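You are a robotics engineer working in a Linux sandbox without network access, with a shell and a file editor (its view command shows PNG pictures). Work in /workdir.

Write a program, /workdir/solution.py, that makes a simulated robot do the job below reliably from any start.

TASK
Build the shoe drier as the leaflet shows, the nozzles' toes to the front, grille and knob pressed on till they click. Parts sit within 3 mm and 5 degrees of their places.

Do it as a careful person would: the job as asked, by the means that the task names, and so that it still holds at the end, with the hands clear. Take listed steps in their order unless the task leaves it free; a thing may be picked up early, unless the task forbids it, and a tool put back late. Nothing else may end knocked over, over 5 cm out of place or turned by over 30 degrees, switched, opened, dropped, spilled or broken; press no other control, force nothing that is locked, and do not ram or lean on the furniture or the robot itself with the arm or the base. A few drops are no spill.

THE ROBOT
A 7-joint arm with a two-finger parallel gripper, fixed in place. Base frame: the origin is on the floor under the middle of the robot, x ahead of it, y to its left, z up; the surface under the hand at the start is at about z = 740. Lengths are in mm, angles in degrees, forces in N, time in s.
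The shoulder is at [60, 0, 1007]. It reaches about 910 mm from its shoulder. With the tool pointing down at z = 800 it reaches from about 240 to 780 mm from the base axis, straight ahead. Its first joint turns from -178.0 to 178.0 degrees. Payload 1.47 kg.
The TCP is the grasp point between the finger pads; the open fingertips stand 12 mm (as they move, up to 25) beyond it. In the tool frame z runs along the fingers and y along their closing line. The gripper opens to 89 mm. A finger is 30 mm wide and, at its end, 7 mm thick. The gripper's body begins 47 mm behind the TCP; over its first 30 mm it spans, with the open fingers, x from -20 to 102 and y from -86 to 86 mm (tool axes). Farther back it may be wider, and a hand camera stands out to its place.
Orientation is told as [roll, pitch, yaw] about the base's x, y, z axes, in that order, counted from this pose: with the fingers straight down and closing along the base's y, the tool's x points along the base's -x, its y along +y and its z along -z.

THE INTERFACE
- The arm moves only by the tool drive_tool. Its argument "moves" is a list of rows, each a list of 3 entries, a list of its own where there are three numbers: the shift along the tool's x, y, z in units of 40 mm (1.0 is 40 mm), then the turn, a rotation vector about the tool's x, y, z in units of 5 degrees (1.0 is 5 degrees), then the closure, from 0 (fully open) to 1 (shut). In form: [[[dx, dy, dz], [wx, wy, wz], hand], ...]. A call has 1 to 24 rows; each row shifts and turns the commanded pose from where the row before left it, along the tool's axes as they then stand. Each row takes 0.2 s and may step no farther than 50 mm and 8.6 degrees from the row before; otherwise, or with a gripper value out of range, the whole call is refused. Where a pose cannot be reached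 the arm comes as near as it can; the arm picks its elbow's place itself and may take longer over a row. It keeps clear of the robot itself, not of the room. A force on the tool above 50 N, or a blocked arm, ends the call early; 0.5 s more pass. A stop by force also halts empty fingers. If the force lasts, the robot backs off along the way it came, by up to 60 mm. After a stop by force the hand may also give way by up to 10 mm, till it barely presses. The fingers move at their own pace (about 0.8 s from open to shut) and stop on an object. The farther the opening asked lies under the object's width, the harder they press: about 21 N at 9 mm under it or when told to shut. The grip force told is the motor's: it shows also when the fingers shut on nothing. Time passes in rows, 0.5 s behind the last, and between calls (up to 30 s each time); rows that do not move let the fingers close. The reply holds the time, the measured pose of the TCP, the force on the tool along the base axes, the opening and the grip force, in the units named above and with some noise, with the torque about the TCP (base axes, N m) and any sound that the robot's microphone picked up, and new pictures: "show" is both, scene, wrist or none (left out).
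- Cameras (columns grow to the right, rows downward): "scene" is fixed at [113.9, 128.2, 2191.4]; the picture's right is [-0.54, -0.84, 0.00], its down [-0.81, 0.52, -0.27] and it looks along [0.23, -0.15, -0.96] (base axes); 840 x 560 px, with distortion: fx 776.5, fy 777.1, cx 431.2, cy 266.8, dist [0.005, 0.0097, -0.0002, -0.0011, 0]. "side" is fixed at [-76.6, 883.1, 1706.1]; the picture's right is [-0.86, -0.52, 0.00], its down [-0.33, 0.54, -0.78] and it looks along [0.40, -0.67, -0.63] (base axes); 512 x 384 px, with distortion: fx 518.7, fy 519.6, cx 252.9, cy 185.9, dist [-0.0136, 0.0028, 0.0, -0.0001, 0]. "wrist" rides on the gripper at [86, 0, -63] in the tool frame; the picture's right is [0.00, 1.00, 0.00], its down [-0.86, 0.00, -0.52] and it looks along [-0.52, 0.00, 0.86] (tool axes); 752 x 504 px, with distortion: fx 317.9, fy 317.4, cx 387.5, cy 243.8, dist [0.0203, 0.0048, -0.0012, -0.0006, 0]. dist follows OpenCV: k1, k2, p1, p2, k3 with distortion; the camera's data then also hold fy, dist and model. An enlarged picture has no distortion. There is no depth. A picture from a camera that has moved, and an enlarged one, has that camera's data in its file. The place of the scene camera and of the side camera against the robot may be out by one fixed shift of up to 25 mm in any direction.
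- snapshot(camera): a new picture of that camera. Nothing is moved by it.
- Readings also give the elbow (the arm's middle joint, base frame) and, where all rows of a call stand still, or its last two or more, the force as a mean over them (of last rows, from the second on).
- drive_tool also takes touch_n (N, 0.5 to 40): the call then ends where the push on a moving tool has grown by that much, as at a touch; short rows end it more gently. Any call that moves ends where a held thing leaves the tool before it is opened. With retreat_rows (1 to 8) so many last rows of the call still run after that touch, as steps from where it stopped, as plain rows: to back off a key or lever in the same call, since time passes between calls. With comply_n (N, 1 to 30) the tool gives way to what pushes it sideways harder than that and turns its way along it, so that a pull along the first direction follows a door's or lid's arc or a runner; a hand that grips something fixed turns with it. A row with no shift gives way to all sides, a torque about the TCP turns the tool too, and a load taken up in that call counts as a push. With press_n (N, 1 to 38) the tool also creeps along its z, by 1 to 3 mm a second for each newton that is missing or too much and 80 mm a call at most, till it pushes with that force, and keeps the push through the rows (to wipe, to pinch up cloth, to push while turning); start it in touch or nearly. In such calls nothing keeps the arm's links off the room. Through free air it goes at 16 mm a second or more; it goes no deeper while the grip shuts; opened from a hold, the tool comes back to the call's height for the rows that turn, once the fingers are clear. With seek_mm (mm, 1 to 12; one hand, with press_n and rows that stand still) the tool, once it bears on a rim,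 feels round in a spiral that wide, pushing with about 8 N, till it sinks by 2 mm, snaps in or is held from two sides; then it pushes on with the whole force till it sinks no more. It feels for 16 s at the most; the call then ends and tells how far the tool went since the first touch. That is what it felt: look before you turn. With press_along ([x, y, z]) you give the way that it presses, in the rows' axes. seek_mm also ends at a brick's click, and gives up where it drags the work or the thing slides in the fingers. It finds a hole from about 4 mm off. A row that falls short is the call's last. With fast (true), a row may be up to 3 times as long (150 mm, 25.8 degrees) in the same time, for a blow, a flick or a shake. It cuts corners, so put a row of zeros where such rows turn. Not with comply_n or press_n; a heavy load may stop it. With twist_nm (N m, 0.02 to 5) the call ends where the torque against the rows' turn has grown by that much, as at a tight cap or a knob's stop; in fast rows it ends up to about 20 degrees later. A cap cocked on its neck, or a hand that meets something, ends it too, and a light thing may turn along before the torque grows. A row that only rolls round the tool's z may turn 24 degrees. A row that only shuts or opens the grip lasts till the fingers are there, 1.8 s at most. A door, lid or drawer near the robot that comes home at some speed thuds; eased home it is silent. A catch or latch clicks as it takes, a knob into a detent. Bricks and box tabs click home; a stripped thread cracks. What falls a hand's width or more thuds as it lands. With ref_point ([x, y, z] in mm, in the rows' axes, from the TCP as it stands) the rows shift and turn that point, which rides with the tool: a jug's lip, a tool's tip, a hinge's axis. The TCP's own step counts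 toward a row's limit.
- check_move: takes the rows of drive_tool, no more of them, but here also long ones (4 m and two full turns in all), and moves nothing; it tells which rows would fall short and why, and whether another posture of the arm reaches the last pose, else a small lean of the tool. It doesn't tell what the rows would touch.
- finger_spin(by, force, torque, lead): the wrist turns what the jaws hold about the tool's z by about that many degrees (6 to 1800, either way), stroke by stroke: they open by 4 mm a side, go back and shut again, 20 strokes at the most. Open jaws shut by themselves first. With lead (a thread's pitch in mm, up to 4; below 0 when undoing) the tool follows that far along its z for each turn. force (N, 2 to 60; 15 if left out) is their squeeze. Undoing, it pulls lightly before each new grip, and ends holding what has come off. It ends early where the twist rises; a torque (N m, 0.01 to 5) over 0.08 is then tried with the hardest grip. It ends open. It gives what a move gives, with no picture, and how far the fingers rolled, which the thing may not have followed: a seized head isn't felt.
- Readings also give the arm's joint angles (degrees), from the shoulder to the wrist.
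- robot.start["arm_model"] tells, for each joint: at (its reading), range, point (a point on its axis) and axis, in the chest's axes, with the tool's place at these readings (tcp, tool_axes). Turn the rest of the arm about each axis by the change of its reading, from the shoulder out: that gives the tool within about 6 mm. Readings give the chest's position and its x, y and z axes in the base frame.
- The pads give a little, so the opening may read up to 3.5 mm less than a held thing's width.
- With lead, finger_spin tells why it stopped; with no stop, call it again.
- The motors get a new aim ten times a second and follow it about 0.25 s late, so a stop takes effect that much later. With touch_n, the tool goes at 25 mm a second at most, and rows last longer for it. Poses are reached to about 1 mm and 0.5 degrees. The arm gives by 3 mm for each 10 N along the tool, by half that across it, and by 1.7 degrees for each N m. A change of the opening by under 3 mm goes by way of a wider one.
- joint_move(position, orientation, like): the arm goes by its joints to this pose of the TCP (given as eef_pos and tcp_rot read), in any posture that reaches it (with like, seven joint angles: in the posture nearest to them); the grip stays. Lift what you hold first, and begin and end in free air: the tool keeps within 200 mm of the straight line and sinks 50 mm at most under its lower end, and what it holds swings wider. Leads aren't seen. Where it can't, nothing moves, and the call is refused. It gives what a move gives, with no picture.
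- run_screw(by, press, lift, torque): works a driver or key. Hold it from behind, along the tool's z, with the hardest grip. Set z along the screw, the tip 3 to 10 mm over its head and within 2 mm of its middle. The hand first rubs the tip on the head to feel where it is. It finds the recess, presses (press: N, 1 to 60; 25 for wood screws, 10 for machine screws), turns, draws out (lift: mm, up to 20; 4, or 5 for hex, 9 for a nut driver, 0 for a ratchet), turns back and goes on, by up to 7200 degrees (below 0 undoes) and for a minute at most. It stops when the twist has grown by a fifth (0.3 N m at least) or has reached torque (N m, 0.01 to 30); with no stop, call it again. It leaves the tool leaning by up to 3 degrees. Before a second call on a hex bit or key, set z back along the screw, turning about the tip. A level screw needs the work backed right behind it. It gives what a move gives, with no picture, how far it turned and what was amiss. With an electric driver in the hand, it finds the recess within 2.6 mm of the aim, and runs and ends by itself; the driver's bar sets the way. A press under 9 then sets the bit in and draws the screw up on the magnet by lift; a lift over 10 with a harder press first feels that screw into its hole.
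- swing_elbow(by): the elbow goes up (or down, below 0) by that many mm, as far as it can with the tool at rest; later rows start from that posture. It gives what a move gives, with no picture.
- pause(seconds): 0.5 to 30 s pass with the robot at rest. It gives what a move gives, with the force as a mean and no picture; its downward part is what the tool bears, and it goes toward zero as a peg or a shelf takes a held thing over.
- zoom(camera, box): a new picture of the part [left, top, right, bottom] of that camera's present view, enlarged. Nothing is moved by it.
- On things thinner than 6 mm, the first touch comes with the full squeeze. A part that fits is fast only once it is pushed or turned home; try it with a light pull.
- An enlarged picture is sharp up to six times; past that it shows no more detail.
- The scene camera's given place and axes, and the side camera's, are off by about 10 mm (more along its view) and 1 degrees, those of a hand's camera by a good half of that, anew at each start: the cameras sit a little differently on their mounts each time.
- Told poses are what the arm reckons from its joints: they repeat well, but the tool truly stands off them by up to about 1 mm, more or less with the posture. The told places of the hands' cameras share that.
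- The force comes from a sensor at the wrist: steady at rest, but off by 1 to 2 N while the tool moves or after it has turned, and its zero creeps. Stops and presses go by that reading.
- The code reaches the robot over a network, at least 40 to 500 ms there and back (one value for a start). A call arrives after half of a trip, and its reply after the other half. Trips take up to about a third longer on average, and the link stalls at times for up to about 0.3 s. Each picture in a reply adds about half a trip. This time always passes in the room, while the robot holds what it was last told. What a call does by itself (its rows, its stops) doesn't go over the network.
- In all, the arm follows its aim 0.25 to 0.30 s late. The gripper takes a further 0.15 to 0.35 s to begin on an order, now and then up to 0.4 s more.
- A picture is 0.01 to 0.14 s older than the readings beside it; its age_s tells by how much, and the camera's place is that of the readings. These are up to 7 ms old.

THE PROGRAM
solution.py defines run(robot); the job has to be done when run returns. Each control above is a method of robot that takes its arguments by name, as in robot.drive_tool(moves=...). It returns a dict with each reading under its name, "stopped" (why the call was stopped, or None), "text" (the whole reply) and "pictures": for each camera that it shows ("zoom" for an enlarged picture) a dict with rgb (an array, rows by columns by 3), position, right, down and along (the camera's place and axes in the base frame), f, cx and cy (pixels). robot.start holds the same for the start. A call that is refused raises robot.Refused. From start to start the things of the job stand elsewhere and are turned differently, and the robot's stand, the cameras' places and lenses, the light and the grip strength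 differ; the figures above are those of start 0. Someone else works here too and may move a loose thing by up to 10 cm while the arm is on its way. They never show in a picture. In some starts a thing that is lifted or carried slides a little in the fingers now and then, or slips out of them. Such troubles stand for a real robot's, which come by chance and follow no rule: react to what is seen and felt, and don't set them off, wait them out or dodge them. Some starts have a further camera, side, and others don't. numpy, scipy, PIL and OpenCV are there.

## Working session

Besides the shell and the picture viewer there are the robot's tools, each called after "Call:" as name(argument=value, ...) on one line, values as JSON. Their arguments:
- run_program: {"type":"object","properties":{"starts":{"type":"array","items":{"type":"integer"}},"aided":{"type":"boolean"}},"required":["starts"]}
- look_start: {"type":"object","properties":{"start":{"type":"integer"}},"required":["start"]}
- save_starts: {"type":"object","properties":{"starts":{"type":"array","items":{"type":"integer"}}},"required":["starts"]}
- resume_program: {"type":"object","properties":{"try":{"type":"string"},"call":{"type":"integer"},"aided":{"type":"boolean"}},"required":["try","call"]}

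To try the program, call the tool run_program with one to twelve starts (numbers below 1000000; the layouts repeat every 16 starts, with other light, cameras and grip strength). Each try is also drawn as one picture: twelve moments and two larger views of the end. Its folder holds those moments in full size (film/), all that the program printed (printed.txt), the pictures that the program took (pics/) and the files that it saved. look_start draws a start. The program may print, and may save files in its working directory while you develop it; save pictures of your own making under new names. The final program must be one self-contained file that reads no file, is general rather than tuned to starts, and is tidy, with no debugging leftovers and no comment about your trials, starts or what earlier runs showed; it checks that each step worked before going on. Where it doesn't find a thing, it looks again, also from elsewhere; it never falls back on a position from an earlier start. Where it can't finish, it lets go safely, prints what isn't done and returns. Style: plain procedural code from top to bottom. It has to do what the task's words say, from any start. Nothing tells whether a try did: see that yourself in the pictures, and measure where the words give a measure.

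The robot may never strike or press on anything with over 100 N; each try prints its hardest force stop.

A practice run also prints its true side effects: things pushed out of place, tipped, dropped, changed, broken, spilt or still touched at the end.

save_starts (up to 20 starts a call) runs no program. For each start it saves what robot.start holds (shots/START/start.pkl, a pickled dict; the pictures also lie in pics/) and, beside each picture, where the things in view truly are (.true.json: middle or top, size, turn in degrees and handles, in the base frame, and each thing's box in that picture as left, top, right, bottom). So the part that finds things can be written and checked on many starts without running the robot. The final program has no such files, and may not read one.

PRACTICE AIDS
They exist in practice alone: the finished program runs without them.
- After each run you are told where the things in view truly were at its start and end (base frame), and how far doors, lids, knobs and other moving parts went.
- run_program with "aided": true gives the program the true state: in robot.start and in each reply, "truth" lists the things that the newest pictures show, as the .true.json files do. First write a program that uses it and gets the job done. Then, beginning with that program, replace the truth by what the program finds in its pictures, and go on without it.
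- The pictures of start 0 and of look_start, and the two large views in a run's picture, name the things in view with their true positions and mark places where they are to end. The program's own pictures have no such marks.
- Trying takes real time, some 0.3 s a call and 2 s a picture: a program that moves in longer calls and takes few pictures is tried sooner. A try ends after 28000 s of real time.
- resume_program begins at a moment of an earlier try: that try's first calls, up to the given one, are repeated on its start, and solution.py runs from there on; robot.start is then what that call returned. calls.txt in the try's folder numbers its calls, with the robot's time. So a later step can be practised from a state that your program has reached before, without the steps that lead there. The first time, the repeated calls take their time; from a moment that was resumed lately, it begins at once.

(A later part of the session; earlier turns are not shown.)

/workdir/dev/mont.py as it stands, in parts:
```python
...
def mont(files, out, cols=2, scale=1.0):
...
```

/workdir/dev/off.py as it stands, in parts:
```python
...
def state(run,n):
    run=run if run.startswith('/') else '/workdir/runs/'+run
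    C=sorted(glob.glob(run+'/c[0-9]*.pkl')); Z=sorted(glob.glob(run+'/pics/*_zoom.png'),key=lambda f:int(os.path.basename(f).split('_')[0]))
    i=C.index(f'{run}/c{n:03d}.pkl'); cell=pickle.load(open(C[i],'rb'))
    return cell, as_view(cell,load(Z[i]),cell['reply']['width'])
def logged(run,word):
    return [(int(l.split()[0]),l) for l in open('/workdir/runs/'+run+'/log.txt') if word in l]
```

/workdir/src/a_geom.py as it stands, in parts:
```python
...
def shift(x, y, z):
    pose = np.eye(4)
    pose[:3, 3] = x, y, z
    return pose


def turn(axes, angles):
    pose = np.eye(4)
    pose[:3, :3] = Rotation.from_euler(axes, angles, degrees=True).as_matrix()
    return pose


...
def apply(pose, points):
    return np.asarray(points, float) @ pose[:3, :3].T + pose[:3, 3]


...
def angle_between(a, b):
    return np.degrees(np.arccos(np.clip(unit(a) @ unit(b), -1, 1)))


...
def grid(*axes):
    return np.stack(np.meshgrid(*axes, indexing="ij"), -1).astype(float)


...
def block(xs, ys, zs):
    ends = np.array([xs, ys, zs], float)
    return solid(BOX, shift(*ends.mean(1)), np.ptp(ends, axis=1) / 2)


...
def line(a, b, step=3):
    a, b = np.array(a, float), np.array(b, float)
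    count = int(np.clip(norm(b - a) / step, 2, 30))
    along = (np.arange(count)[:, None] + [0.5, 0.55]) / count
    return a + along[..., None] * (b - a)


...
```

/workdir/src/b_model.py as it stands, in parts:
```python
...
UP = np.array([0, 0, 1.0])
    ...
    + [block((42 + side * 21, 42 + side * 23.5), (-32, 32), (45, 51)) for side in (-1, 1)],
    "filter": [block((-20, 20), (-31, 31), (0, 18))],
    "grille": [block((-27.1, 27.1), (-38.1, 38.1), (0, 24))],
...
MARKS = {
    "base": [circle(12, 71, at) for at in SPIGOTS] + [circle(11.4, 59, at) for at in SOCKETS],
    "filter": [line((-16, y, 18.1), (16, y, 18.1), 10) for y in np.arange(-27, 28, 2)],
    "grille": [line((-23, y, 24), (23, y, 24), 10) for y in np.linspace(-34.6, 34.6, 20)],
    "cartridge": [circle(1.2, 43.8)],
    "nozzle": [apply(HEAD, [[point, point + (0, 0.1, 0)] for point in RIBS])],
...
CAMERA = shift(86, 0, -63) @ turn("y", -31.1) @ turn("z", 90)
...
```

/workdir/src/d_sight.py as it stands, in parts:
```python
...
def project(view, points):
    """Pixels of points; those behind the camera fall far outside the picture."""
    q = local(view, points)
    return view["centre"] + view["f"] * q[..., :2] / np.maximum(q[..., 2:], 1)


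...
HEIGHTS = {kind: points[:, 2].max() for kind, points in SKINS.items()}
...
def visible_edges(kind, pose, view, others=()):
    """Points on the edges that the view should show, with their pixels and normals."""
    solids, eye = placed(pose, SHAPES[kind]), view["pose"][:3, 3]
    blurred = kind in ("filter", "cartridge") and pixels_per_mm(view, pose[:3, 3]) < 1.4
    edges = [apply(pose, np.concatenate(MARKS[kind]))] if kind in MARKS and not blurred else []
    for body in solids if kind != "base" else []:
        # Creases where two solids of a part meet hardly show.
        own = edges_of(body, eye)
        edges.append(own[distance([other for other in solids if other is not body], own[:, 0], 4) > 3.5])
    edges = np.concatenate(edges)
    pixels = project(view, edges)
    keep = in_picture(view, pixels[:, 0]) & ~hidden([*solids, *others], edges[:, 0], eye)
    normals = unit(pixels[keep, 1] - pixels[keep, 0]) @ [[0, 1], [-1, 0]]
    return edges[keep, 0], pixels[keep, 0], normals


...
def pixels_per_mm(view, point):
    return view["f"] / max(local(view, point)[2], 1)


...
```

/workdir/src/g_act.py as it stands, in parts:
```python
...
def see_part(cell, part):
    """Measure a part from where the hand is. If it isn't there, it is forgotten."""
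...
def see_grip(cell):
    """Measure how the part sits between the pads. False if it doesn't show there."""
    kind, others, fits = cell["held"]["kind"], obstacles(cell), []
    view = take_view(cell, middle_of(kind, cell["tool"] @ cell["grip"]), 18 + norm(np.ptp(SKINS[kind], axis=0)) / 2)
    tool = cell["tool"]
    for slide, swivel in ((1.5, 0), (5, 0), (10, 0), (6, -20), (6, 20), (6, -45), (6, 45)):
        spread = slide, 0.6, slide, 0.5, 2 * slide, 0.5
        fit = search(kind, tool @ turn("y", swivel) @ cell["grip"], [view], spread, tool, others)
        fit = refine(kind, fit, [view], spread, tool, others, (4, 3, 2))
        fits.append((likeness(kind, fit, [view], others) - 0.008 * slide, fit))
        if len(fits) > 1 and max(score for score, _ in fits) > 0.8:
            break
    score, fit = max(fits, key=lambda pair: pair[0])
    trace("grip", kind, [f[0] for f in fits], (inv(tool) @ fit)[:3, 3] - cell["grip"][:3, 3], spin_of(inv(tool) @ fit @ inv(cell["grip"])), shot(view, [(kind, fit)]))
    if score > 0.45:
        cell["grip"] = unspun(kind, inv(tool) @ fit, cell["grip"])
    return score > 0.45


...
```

View /workdir/dev/o1.png

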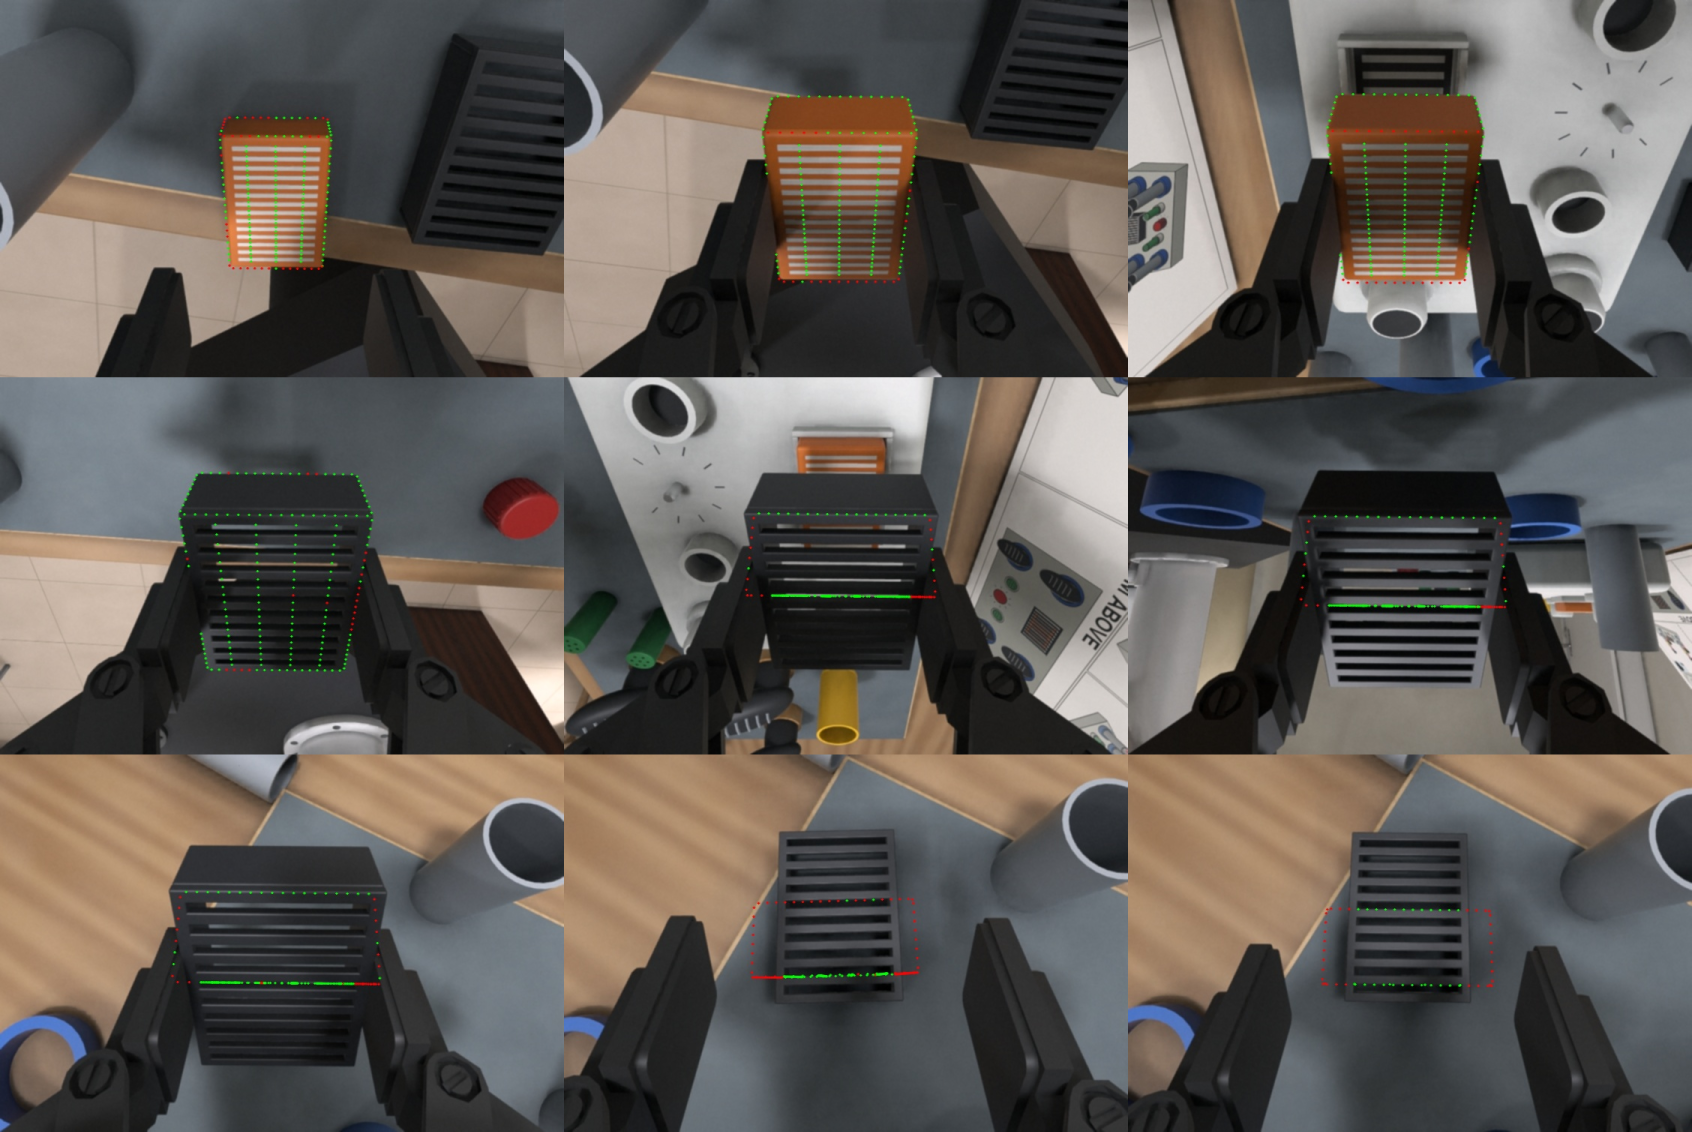

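```bash
cd /workdir/dev; cat > t18.py <<'E'
import off, sys
from off import *
ims=[]
for kind,h,hx,hy in (('filter',18,20,31),('grille',24,27,38)):
  for run in ('013_start20','013_start27','013_start17','013_start34'):
    n=logged(run,'see '+kind)[0][0]; m=logged(run,'grip '+kind)[0][0]
    n=[a for a,_ in logged(run,'see '+kind) if a<m][-1]
    c2,v2=state(run,m); c1,v1=state(run,n)
    for v,pose in ((v1,c2['held']['pose']),(v2,v2['told']@inv(CAMERA)@c2['grip'])):
        if apply(inv(pose),v['pose'][:3,3])[1]<0: pose=pose@turn('z',180)
        g=grid(np.arange(-32,32,.125),np.arange(-45,45,.125),[h])[:,:,0]
        im=cv2.remap(v['image'],np.float32(project(v,apply(pose,g))),None,cv2.INTER_CUBIC)
        pr=im[200:312].mean(0); d=np.abs(ndimage.gaussian_filter1d(pr,1.5,axis=0,order=1)).max(1)
        pk=[i for i in range(1,len(d)-1) if d[i]>d[i-1] and d[i]>=d[i+1] and d[i]>0.12*d.max()]
        print(kind,run,apply(inv(pose),v['pose'][:3,3]).round(),(np.array(pk)/8-45).round(1).tolist())
        pr=im[:,80:200].mean(1) if 0 else im[:,520:580].mean(1); d=np.abs(ndimage.gaussian_filter1d(pr,1.5,axis=0,order=1)).max(1)
        pk=[i for i in range(1,len(d)-1) if d[i]>d[i-1] and d[i]>=d[i+1] and d[i]>0.2*d.max()]
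        print('    x',(np.array(pk)/8-32).round(1).tolist())
        ims.append(np.uint8(255*np.clip(im[:,:,::-1]/255,0,1)**.6))
mont([ims[i] for i in (0,1,3,8,9,11)],'o1.png',3,0.75)
E
python t18.py
```

```text
filter 013_start20 [  3.  93. 160.] [-30.2, -27.0, -25.0, -23.0, -21.0, -19.0, -17.1, -15.0, -13.1, -11.0, -9.1, -7.0, -5.1, -3.0, -1.1, 1.0, 3.0, 5.0, 7.0, 9.0, 11.0, 13.0, 14.8, 17.0, 18.9, 21.0, 22.8, 25.0, 26.9, 31.2, 37.5]
    x [-19.6, -15.9, 16.4, 20.0]
filter 013_start20 [ 0. 93. 99.] [-30.1, -27.2, -25.5, -23.4, -21.5, -19.2, -17.4, -15.4, -13.5, -11.2, -9.5, -7.2, -5.5, -3.2, -1.4, 0.8, 2.9, 4.8, 7.0, 8.9, 10.9, 12.8, 14.9, 16.9, 18.9, 20.9, 22.9, 24.9, 27.0, 29.6, 30.6, 31.9, 41.8]
    x [-25.1, -20.1, -19.5, -16.6, 15.6, 19.1]
filter 013_start27 [ -4.  99. 142.] [-30.5, -27.5, -25.5, -23.5, -21.5, -19.4, -17.5, -15.2, -13.5, -11.2, -9.2, -7.1, -5.2, -3.1, -1.1, 0.9, 3.0, 5.0, 6.9, 9.0, 11.0, 13.2, 15.1, 17.2, 19.2, 21.2, 23.2, 25.4, 27.5, 32.0, 39.6]
    x [-20.0, -16.4, 16.5, 20.0]
filter 013_start27 [-5. 97. 82.] [-32.5, -30.2, -28.1, -25.9, -24.0, -22.9, -21.9, -19.9, -17.6, -15.9, -13.5, -11.6, -9.4, -7.6, -5.2, -3.5, -2.6, -1.1, 0.6, 1.4, 3.1, 4.8, 5.5, 7.1, 8.9, 9.6, 11.2, 13.1, 13.8, 15.5, 17.4, 19.6, 21.8, 23.8, 25.8, 28.8, 29.8, 31.0, 44.4]
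    x [-25.5, -21.1, -17.5, 15.8, 19.2]
filter 013_start17 [-65.   3. 175.] [-43.1, -41.0, -40.0, -30.6, -26.9, -25.0, -22.9, -21.0, -18.9, -17.1, -15.0, -13.0, -10.9, -9.1, -7.0, -5.1, -3.0, -1.1, 1.1, 2.9, 5.0, 6.9, 9.0, 10.9, 13.0, 14.9, 17.0, 18.9, 21.0, 22.9, 25.0, 26.9, 30.6]
    x [-24.1, -20.0, -15.9, 16.2, 19.5]
filter 013_start17 [-66.   2. 115.] [-30.6, -29.9, -27.2, -25.2, -23.2, -21.4, -19.2, -17.4, -15.2, -13.5, -11.2, -9.5, -7.2, -5.5, -3.4, -1.4, 0.6, 2.5, 4.6, 6.5, 8.6, 10.5, 12.6, 14.5, 16.6, 18.5, 20.6, 22.5, 24.6, 26.5, 29.4, 30.1]
    x [-26.4, -20.2, -19.0, -18.1, -15.6, 16.6, 19.5]
filter 013_start34 [ 27.   4. 190.] [-30.9, -27.2, -25.2, -23.2, -21.1, -19.1, -17.1, -15.1, -13.2, -11.1, -9.1, -7.1, -5.1, -3.1, -1.1, 1.0, 3.0, 5.0, 7.0, 9.1, 11.0, 13.1, 15.0, 17.1, 19.1, 21.2, 23.1, 25.2, 27.1, 31.1]
    x [-20.0, -16.6, 15.6, 19.2, 21.0]
filter 013_start34 [ 30.   4. 131.] [-30.2, -27.5, -25.6, -23.4, -21.5, -19.4, -17.4, -15.2, -13.4, -11.2, -9.2, -7.1, -5.2, -3.1, -1.1, 1.0, 2.9, 5.0, 7.0, 9.2, 11.1, 13.1, 15.2, 17.4, 19.2, 21.4, 23.4, 25.5, 27.4, 30.1, 31.0]
    x [-19.9, -16.6, 15.8, 16.2, 18.6, 19.5, 21.9]
grille 013_start20 [  2.  92. 158.] [-44.8, -37.9, -35.4, -34.2, -30.9, -27.0, -23.6, -20.8, -19.8, -17.6, -16.4, -12.5, -10.6, -8.9, -5.2, -3.5, -1.8, 1.0, 2.0, 3.6, 5.5, 9.2, 10.8, 12.8, 16.5, 19.9, 22.8, 23.6, 27.1, 30.9, 32.0, 34.4, 37.1, 38.0]
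    x [-27.2, -23.6, 23.6, 27.4]
grille 013_start20 [ 0. 92. 99.] [-34.2, -31.0, -27.0, -23.8, -19.6, -16.5, -12.5, -9.2, -2.1, 5.0, 9.2, 12.6, 15.6, 16.5, 18.9, 20.0, 22.9, 23.6, 25.9, 27.1, 30.1, 30.9, 32.9, 34.4, 37.4, 38.1, 39.6, 40.4]
    x [-31.6, -30.8, -27.6, -18.9, 30.5, 31.1]
grille 013_start27 [ -4.  82. 159.] [-38.1, -34.2, -31.1, -27.0, -23.9, -19.8, -16.5, -12.5, -10.9, -9.4, -5.2, -3.9, 2.0, 5.2, 9.2, 12.6, 16.5, 17.6, 20.1, 22.8, 23.6, 24.8, 26.1, 27.4, 31.0, 31.9, 33.0, 34.6, 38.1, 44.6]
    x [-27.4, -26.6, -23.6, 20.4, 23.8, 26.9, 27.5]
grille 013_start27 [-5. 83. 99.] [-38.2, -34.4, -31.4, -27.1, -24.0, -19.9, -16.9, -9.6, -2.8, -1.6, 4.4, 5.5, 9.4, 11.4, 12.8, 16.6, 18.5, 19.9, 22.9, 23.8, 25.5, 27.1, 30.1, 31.0, 32.6, 34.4, 37.4, 38.1, 39.5, 40.2]
    x [-31.6, -30.6, -29.6, -24.5, -20.5, 16.9, 31.5]
grille 013_start17 [  2.  84. 161.] [-43.1, -38.0, -35.1, -34.2, -30.9, -27.9, -27.0, -23.6, -20.6, -19.8, -16.4, -12.5, -10.8, -5.2, -3.6, 2.1, 3.5, 9.2, 12.8, 15.6, 16.5, 17.8, 20.2, 22.9, 23.8, 24.9, 27.6, 30.1, 30.9, 32.0, 33.1, 34.6, 38.1, 44.6]
    x [-27.2, -26.6, -23.5, 21.2, 23.8, 26.9, 27.5]
grille 013_start17 [  2.  84. 101.] [-37.8, -33.9, -30.6, -27.6, -26.6, -23.5, -19.5, -16.4, -12.2, -9.0, -2.2, -1.4, 4.8, 5.9, 9.8, 11.9, 13.0, 16.9, 18.9, 20.2, 23.2, 23.9, 25.9, 27.4, 30.5, 31.1, 32.9, 34.5, 35.0, 37.6, 38.4, 39.8, 40.4]
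    x [-30.8, -27.4, -26.9, -23.8, -18.5, 18.8, 29.9, 30.5]
grille 013_start34 [ 84.   4. 146.] [-38.2, -34.4, -31.0, -27.2, -26.4, -23.8, -20.0, -19.2, -16.5, -12.9, -12.1, -9.1, -5.6, -5.0, -3.9, -1.9, 1.8, 5.4, 9.0, 12.9, 16.2, 18.1, 20.1, 23.5, 24.6, 26.5, 27.4, 30.8, 34.5, 37.5, 38.1]
    x [-23.4, 27.1, 28.4]
grille 013_start34 [84.  4. 87.] [-35.1, -34.5, -32.5, -31.0, -27.9, -27.2, -25.9, -24.9, -23.9, -20.6, -20.0, -19.0, -16.6, -13.4, -12.8, -11.6, -9.5, -6.0, -5.5, -4.6, -2.1, -1.1, 1.2, 2.4, 5.0, 5.5, 6.0, 9.5, 12.1, 12.5, 13.1, 16.6, 19.5, 20.4, 23.8, 26.5, 27.6, 31.0, 32.5, 38.1]
    x [-27.0, -23.2, 5.1, 23.9]
```

View /workdir/dev/o1.png

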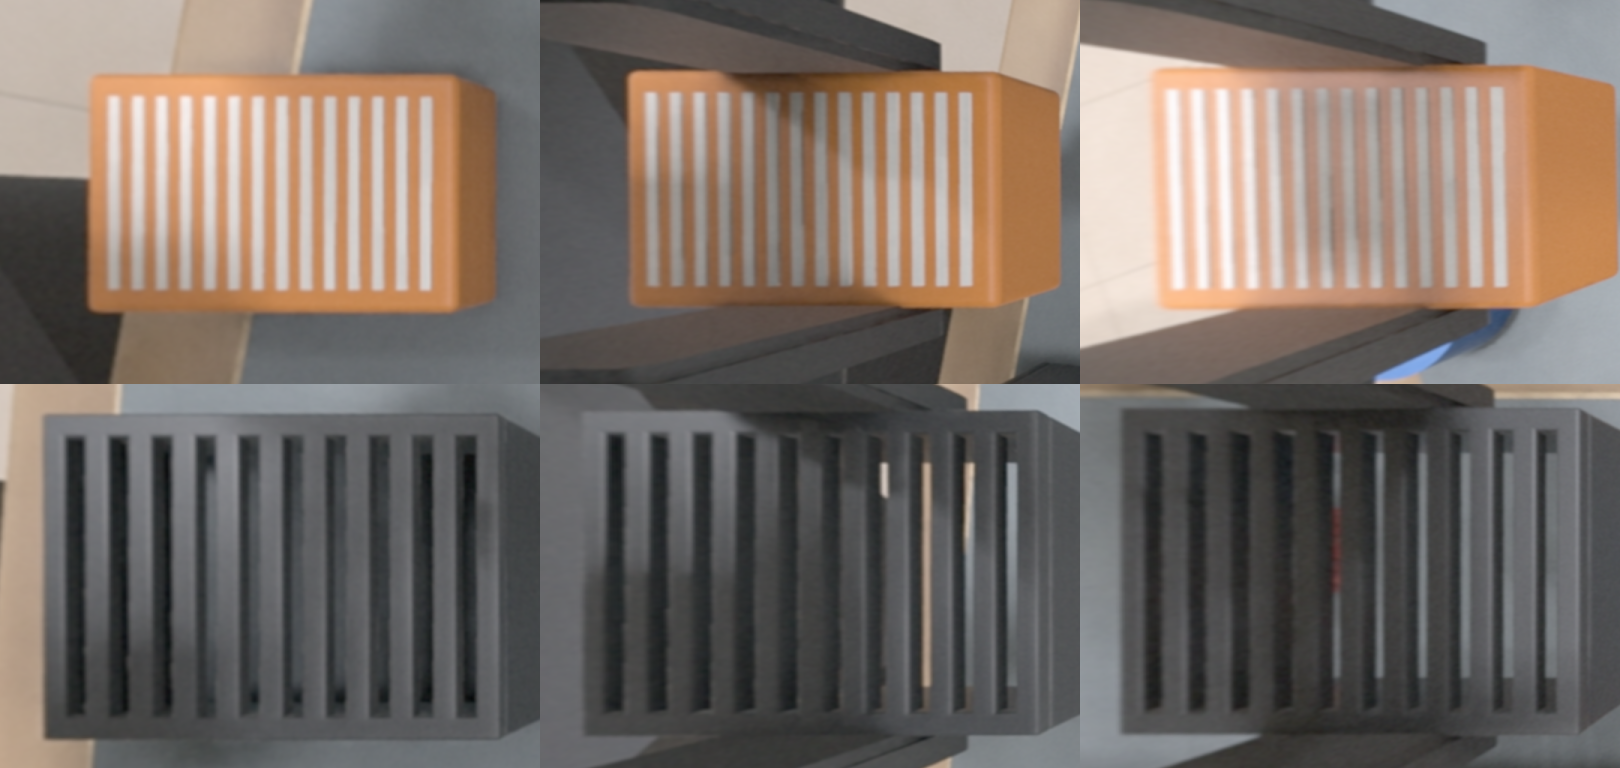

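```bash
cd /workdir; python - <<'E'
p='src/b_model.py'; s=open(p).read()
s=s.replace('"filter": [block((-20, 20), (-31, 31), (0, 18))]','"filter": [block((-19.6, 19.6), (-30.6, 30.6), (0.4, 17.6))]')
s=s.replace('''[line((-23, y, 24), (23, y, 24), 10) for y in np.linspace(-34.6, 34.6, 20)]''','''[line((-23, y + side, 24), (23, y + side, 24), 15)
               for y in np.linspace(-32.6, 32.6, 10) for side in (-1.7, 1.7)]''')
open(p,'w').write(s)
p='src/d_sight.py'; s=open(p).read()
s=s.replace('''    blurred = kind in ("filter", "cartridge") and pixels_per_mm(view, pose[:3, 3]) < 1.4
    edges = [apply(pose, np.concatenate(MARKS[kind]))] if kind in MARKS and not blurred else []
''','''    # Fine marks run together from afar or at a glancing angle.
    blurred = (kind in ("filter", "cartridge") and pixels_per_mm(view, pose[:3, 3]) < 1.4
               or kind != "base" and angle_between(eye - apply(pose, HEIGHTS[kind] * UP), pose[:3, 2]) > 70)
    edges = [apply(pose, np.concatenate(MARKS[kind]))] if kind in MARKS and not blurred else []
''')
open(p,'w').write(s)
p='src/g_act.py'; s=open(p).read()
s=s.replace("- 0.008 * slide, fit))","- 0.008 * slide - 0.002 * abs(swivel), fit))")
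open(p,'w').write(s)
E
cd dev; cat > t19.py <<'E'
import off, sys
from off import *
import re
out={}
off.shot=lambda *a,**k:''
last=[None]
off.trace=lambda *a: last.__setitem__(0,a)
for run in sorted(glob.glob('/workdir/runs/'+sys.argv[1]+'*')):
    run=os.path.basename(run); L=[l.split() for l in open('/workdir/runs/'+run+'/log.txt')]
    for i,l in enumerate(L):
        if l[2]=='closed' and L[i-1][2]=='see' and L[i+1][2]=='grip':
            c1,v1=state(run,int(L[i-1][0])) if L[i+1][3] in sys.argv[2:] else (None,None)
            if c1 is None: continue
            c2,v2=state(run,int(L[i+1][0])); part=c2['held']; kind=part['kind']; old=part['pose'].copy()
            off.take_view=lambda *a: v1
            c2['held']=None; see_part(c2,part); c2['held']=part; s1=last[0][2]
            d=(c2['grip']@inv(old)@part['pose']-c2['grip'])[:3,3]*(1,0,1)
            c2['grip']=shift(*d)@c2['grip']; c2['tool']=v2['told']@inv(CAMERA); off.take_view=lambda *a: v2
            see_grip(c2); a=last[0]; row=[run[-2:],kind,round(s1,2),d.round(1),np.round(a[2],2),a[3].round(1),a[4].round(1)]
            if L[i+2][2]=='grip':
                c3,v3=state(run,int(L[i+2][0])); c3['grip']=c2['grip']; c3['tool']=v3['told']@inv(CAMERA); off.take_view=lambda *a: v3
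                see_grip(c3); a=last[0]; row+=['|',np.round(a[2],2),a[3].round(1),a[4].round(1)]
            print(*row)
E
OMP_NUM_THREADS=1 python t19.py 013 filter grille | sort -k2,2 -s
```

```text
17 filter 1.0 [-0.  0. -0.] [0.98 0.95] [-0.6 -0.3  0.3] [-0.3 -1.8 -0. ] | [0.99 0.96] [ 0.1 -0.  -0. ] [0.1 0.5 0. ]
20 filter 0.98 [ 0.  0. -0.] [0.99 0.96] [ 0.3 -0.6 -0.4] [0.4 0.  0.1] | [0.95 0.92] [-0.3 -0.   0.2] [-0.  -0.1 -0.1]
23 filter 1.0 [-0.5  0.  -0.1] [0.97 0.94] [ 0.  -0.4  0. ] [-0.1  0.5  0.2] | [0.87 0.75] [-0.1  0.   0.1] [-0.2 -0.6 -0.2]
27 filter 0.81 [-0.1 -0.   0. ] [0.95 0.95] [ 0.9 -1.  -2.4] [ 0.4  0.2 -0.5] | [0.9  0.87] [ 0.3 -0.  -0.2] [0.2 0.  0. ]
31 filter 0.94 [0. 0. 0.] [0.99 0.96] [ 0.5  0.8 -0.4] [-0.1  0.6 -0. ] | [0.98 0.95] [ 0.  0. -0.] [0.1 0.  0.1]
34 filter 0.96 [-0.4  0.  -0.3] [0.98 0.94] [ 2.5  0.1 -0.6] [-0.3  3.  -0.2] | [0.98 0.95] [ 0.1 -0.2 -0.2] [ 0.4 -0.1  0.3]
35 filter 0.99 [-0.  0.  0.] [0.99 0.96] [ 0.1 -0.2 -0.1] [ 0.1 -0.   0. ] | [0.99 0.96] [ 0.1  0.1 -0. ] [0.1 0.2 0. ]
48 filter 1.0 [-0. -0.  0.] [0.97 0.95] [ 0.1  0.2 -0.1] [0.1 0.1 0. ] | [0.89 0.86] [-0.  -0.1  0. ] [ 0.  -0.1 -0.1]
17 grille 0.99 [-0.  0.  0.] [0.96 0.93] [-0.3 -0.4  0.4] [-0.  -0.2 -0.1] | [0.93 0.9 ] [-0. -0.  0.] [ 0. -0. -0.]
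20 grille 0.98 [ 0. -0.  0.] [0.89 0.85] [-0.4 -0.5  0.3] [ 0.  -0.1 -0.1] | [0.82 0.79] [ 0.   0.1 -0.2] [-0.2  0.6 -0.1]
20 grille 0.99 [-0.  0. -0.] [0.92 0.89] [ 0.2 -0.6 -0.1] [ 0.3 -0.  -0.1] | [0.81 0.77] [0.1 0.  0. ] [-0.2  0.  -0.1]
23 grille 0.97 [-0. -0.  0.] [0.88 0.84] [ 0.3 -0.5 -0.1] [ 0.1 -0.1 -0.2] | [0.8  0.77] [0.  0.1 0.1] [-0.1 -0.  -0.1]
27 grille 0.99 [-0. -0.  0.] [0.93 0.91] [-0.1 -0.8  0. ] [-0.  -0.2 -0. ]
27 grille 0.98 [-0.  0.  0.] [0.92 0.89] [-0.  -0.8 -0.1] [-0.  -0.2 -0.2] | [0.83 0.8 ] [ 0.1  0.  -0.1] [-0.1 -0.   0. ]
31 grille 0.99 [ 0. -0. -0.] [0.98 0.95] [-0.3  0.9 -0.1] [-0.1  0.   0.2] | [0.88 0.85] [-0.1 -0.1  0.1] [ 0.2 -0.4  0. ]
34 grille 0.95 [ 0. -0.  0.] [0.82 0.79] [ 0.2  0.  -0.3] [-0.4  0.4 -0.1] | [0.73 0.7  0.66 0.64 0.64 0.35 0.39] [ 0. -0.  0.] [0.1 0.1 0. ]
35 grille 1.0 [0. 0. 0.] [0.96 0.93] [0.1 0.  0.4] [-0.1 -0.2 -0.1] | [0.9  0.87] [-0.1 -0.   0.1] [ 0.   0.1 -0.1]
48 grille 0.99 [-0.  0.  0.] [0.9  0.87] [0.1 0.3 0.1] [-0.2 -0.2  0.3] | [0.86 0.83] [0.  0.1 0. ] [-0.2 -0.  -0.2]
```

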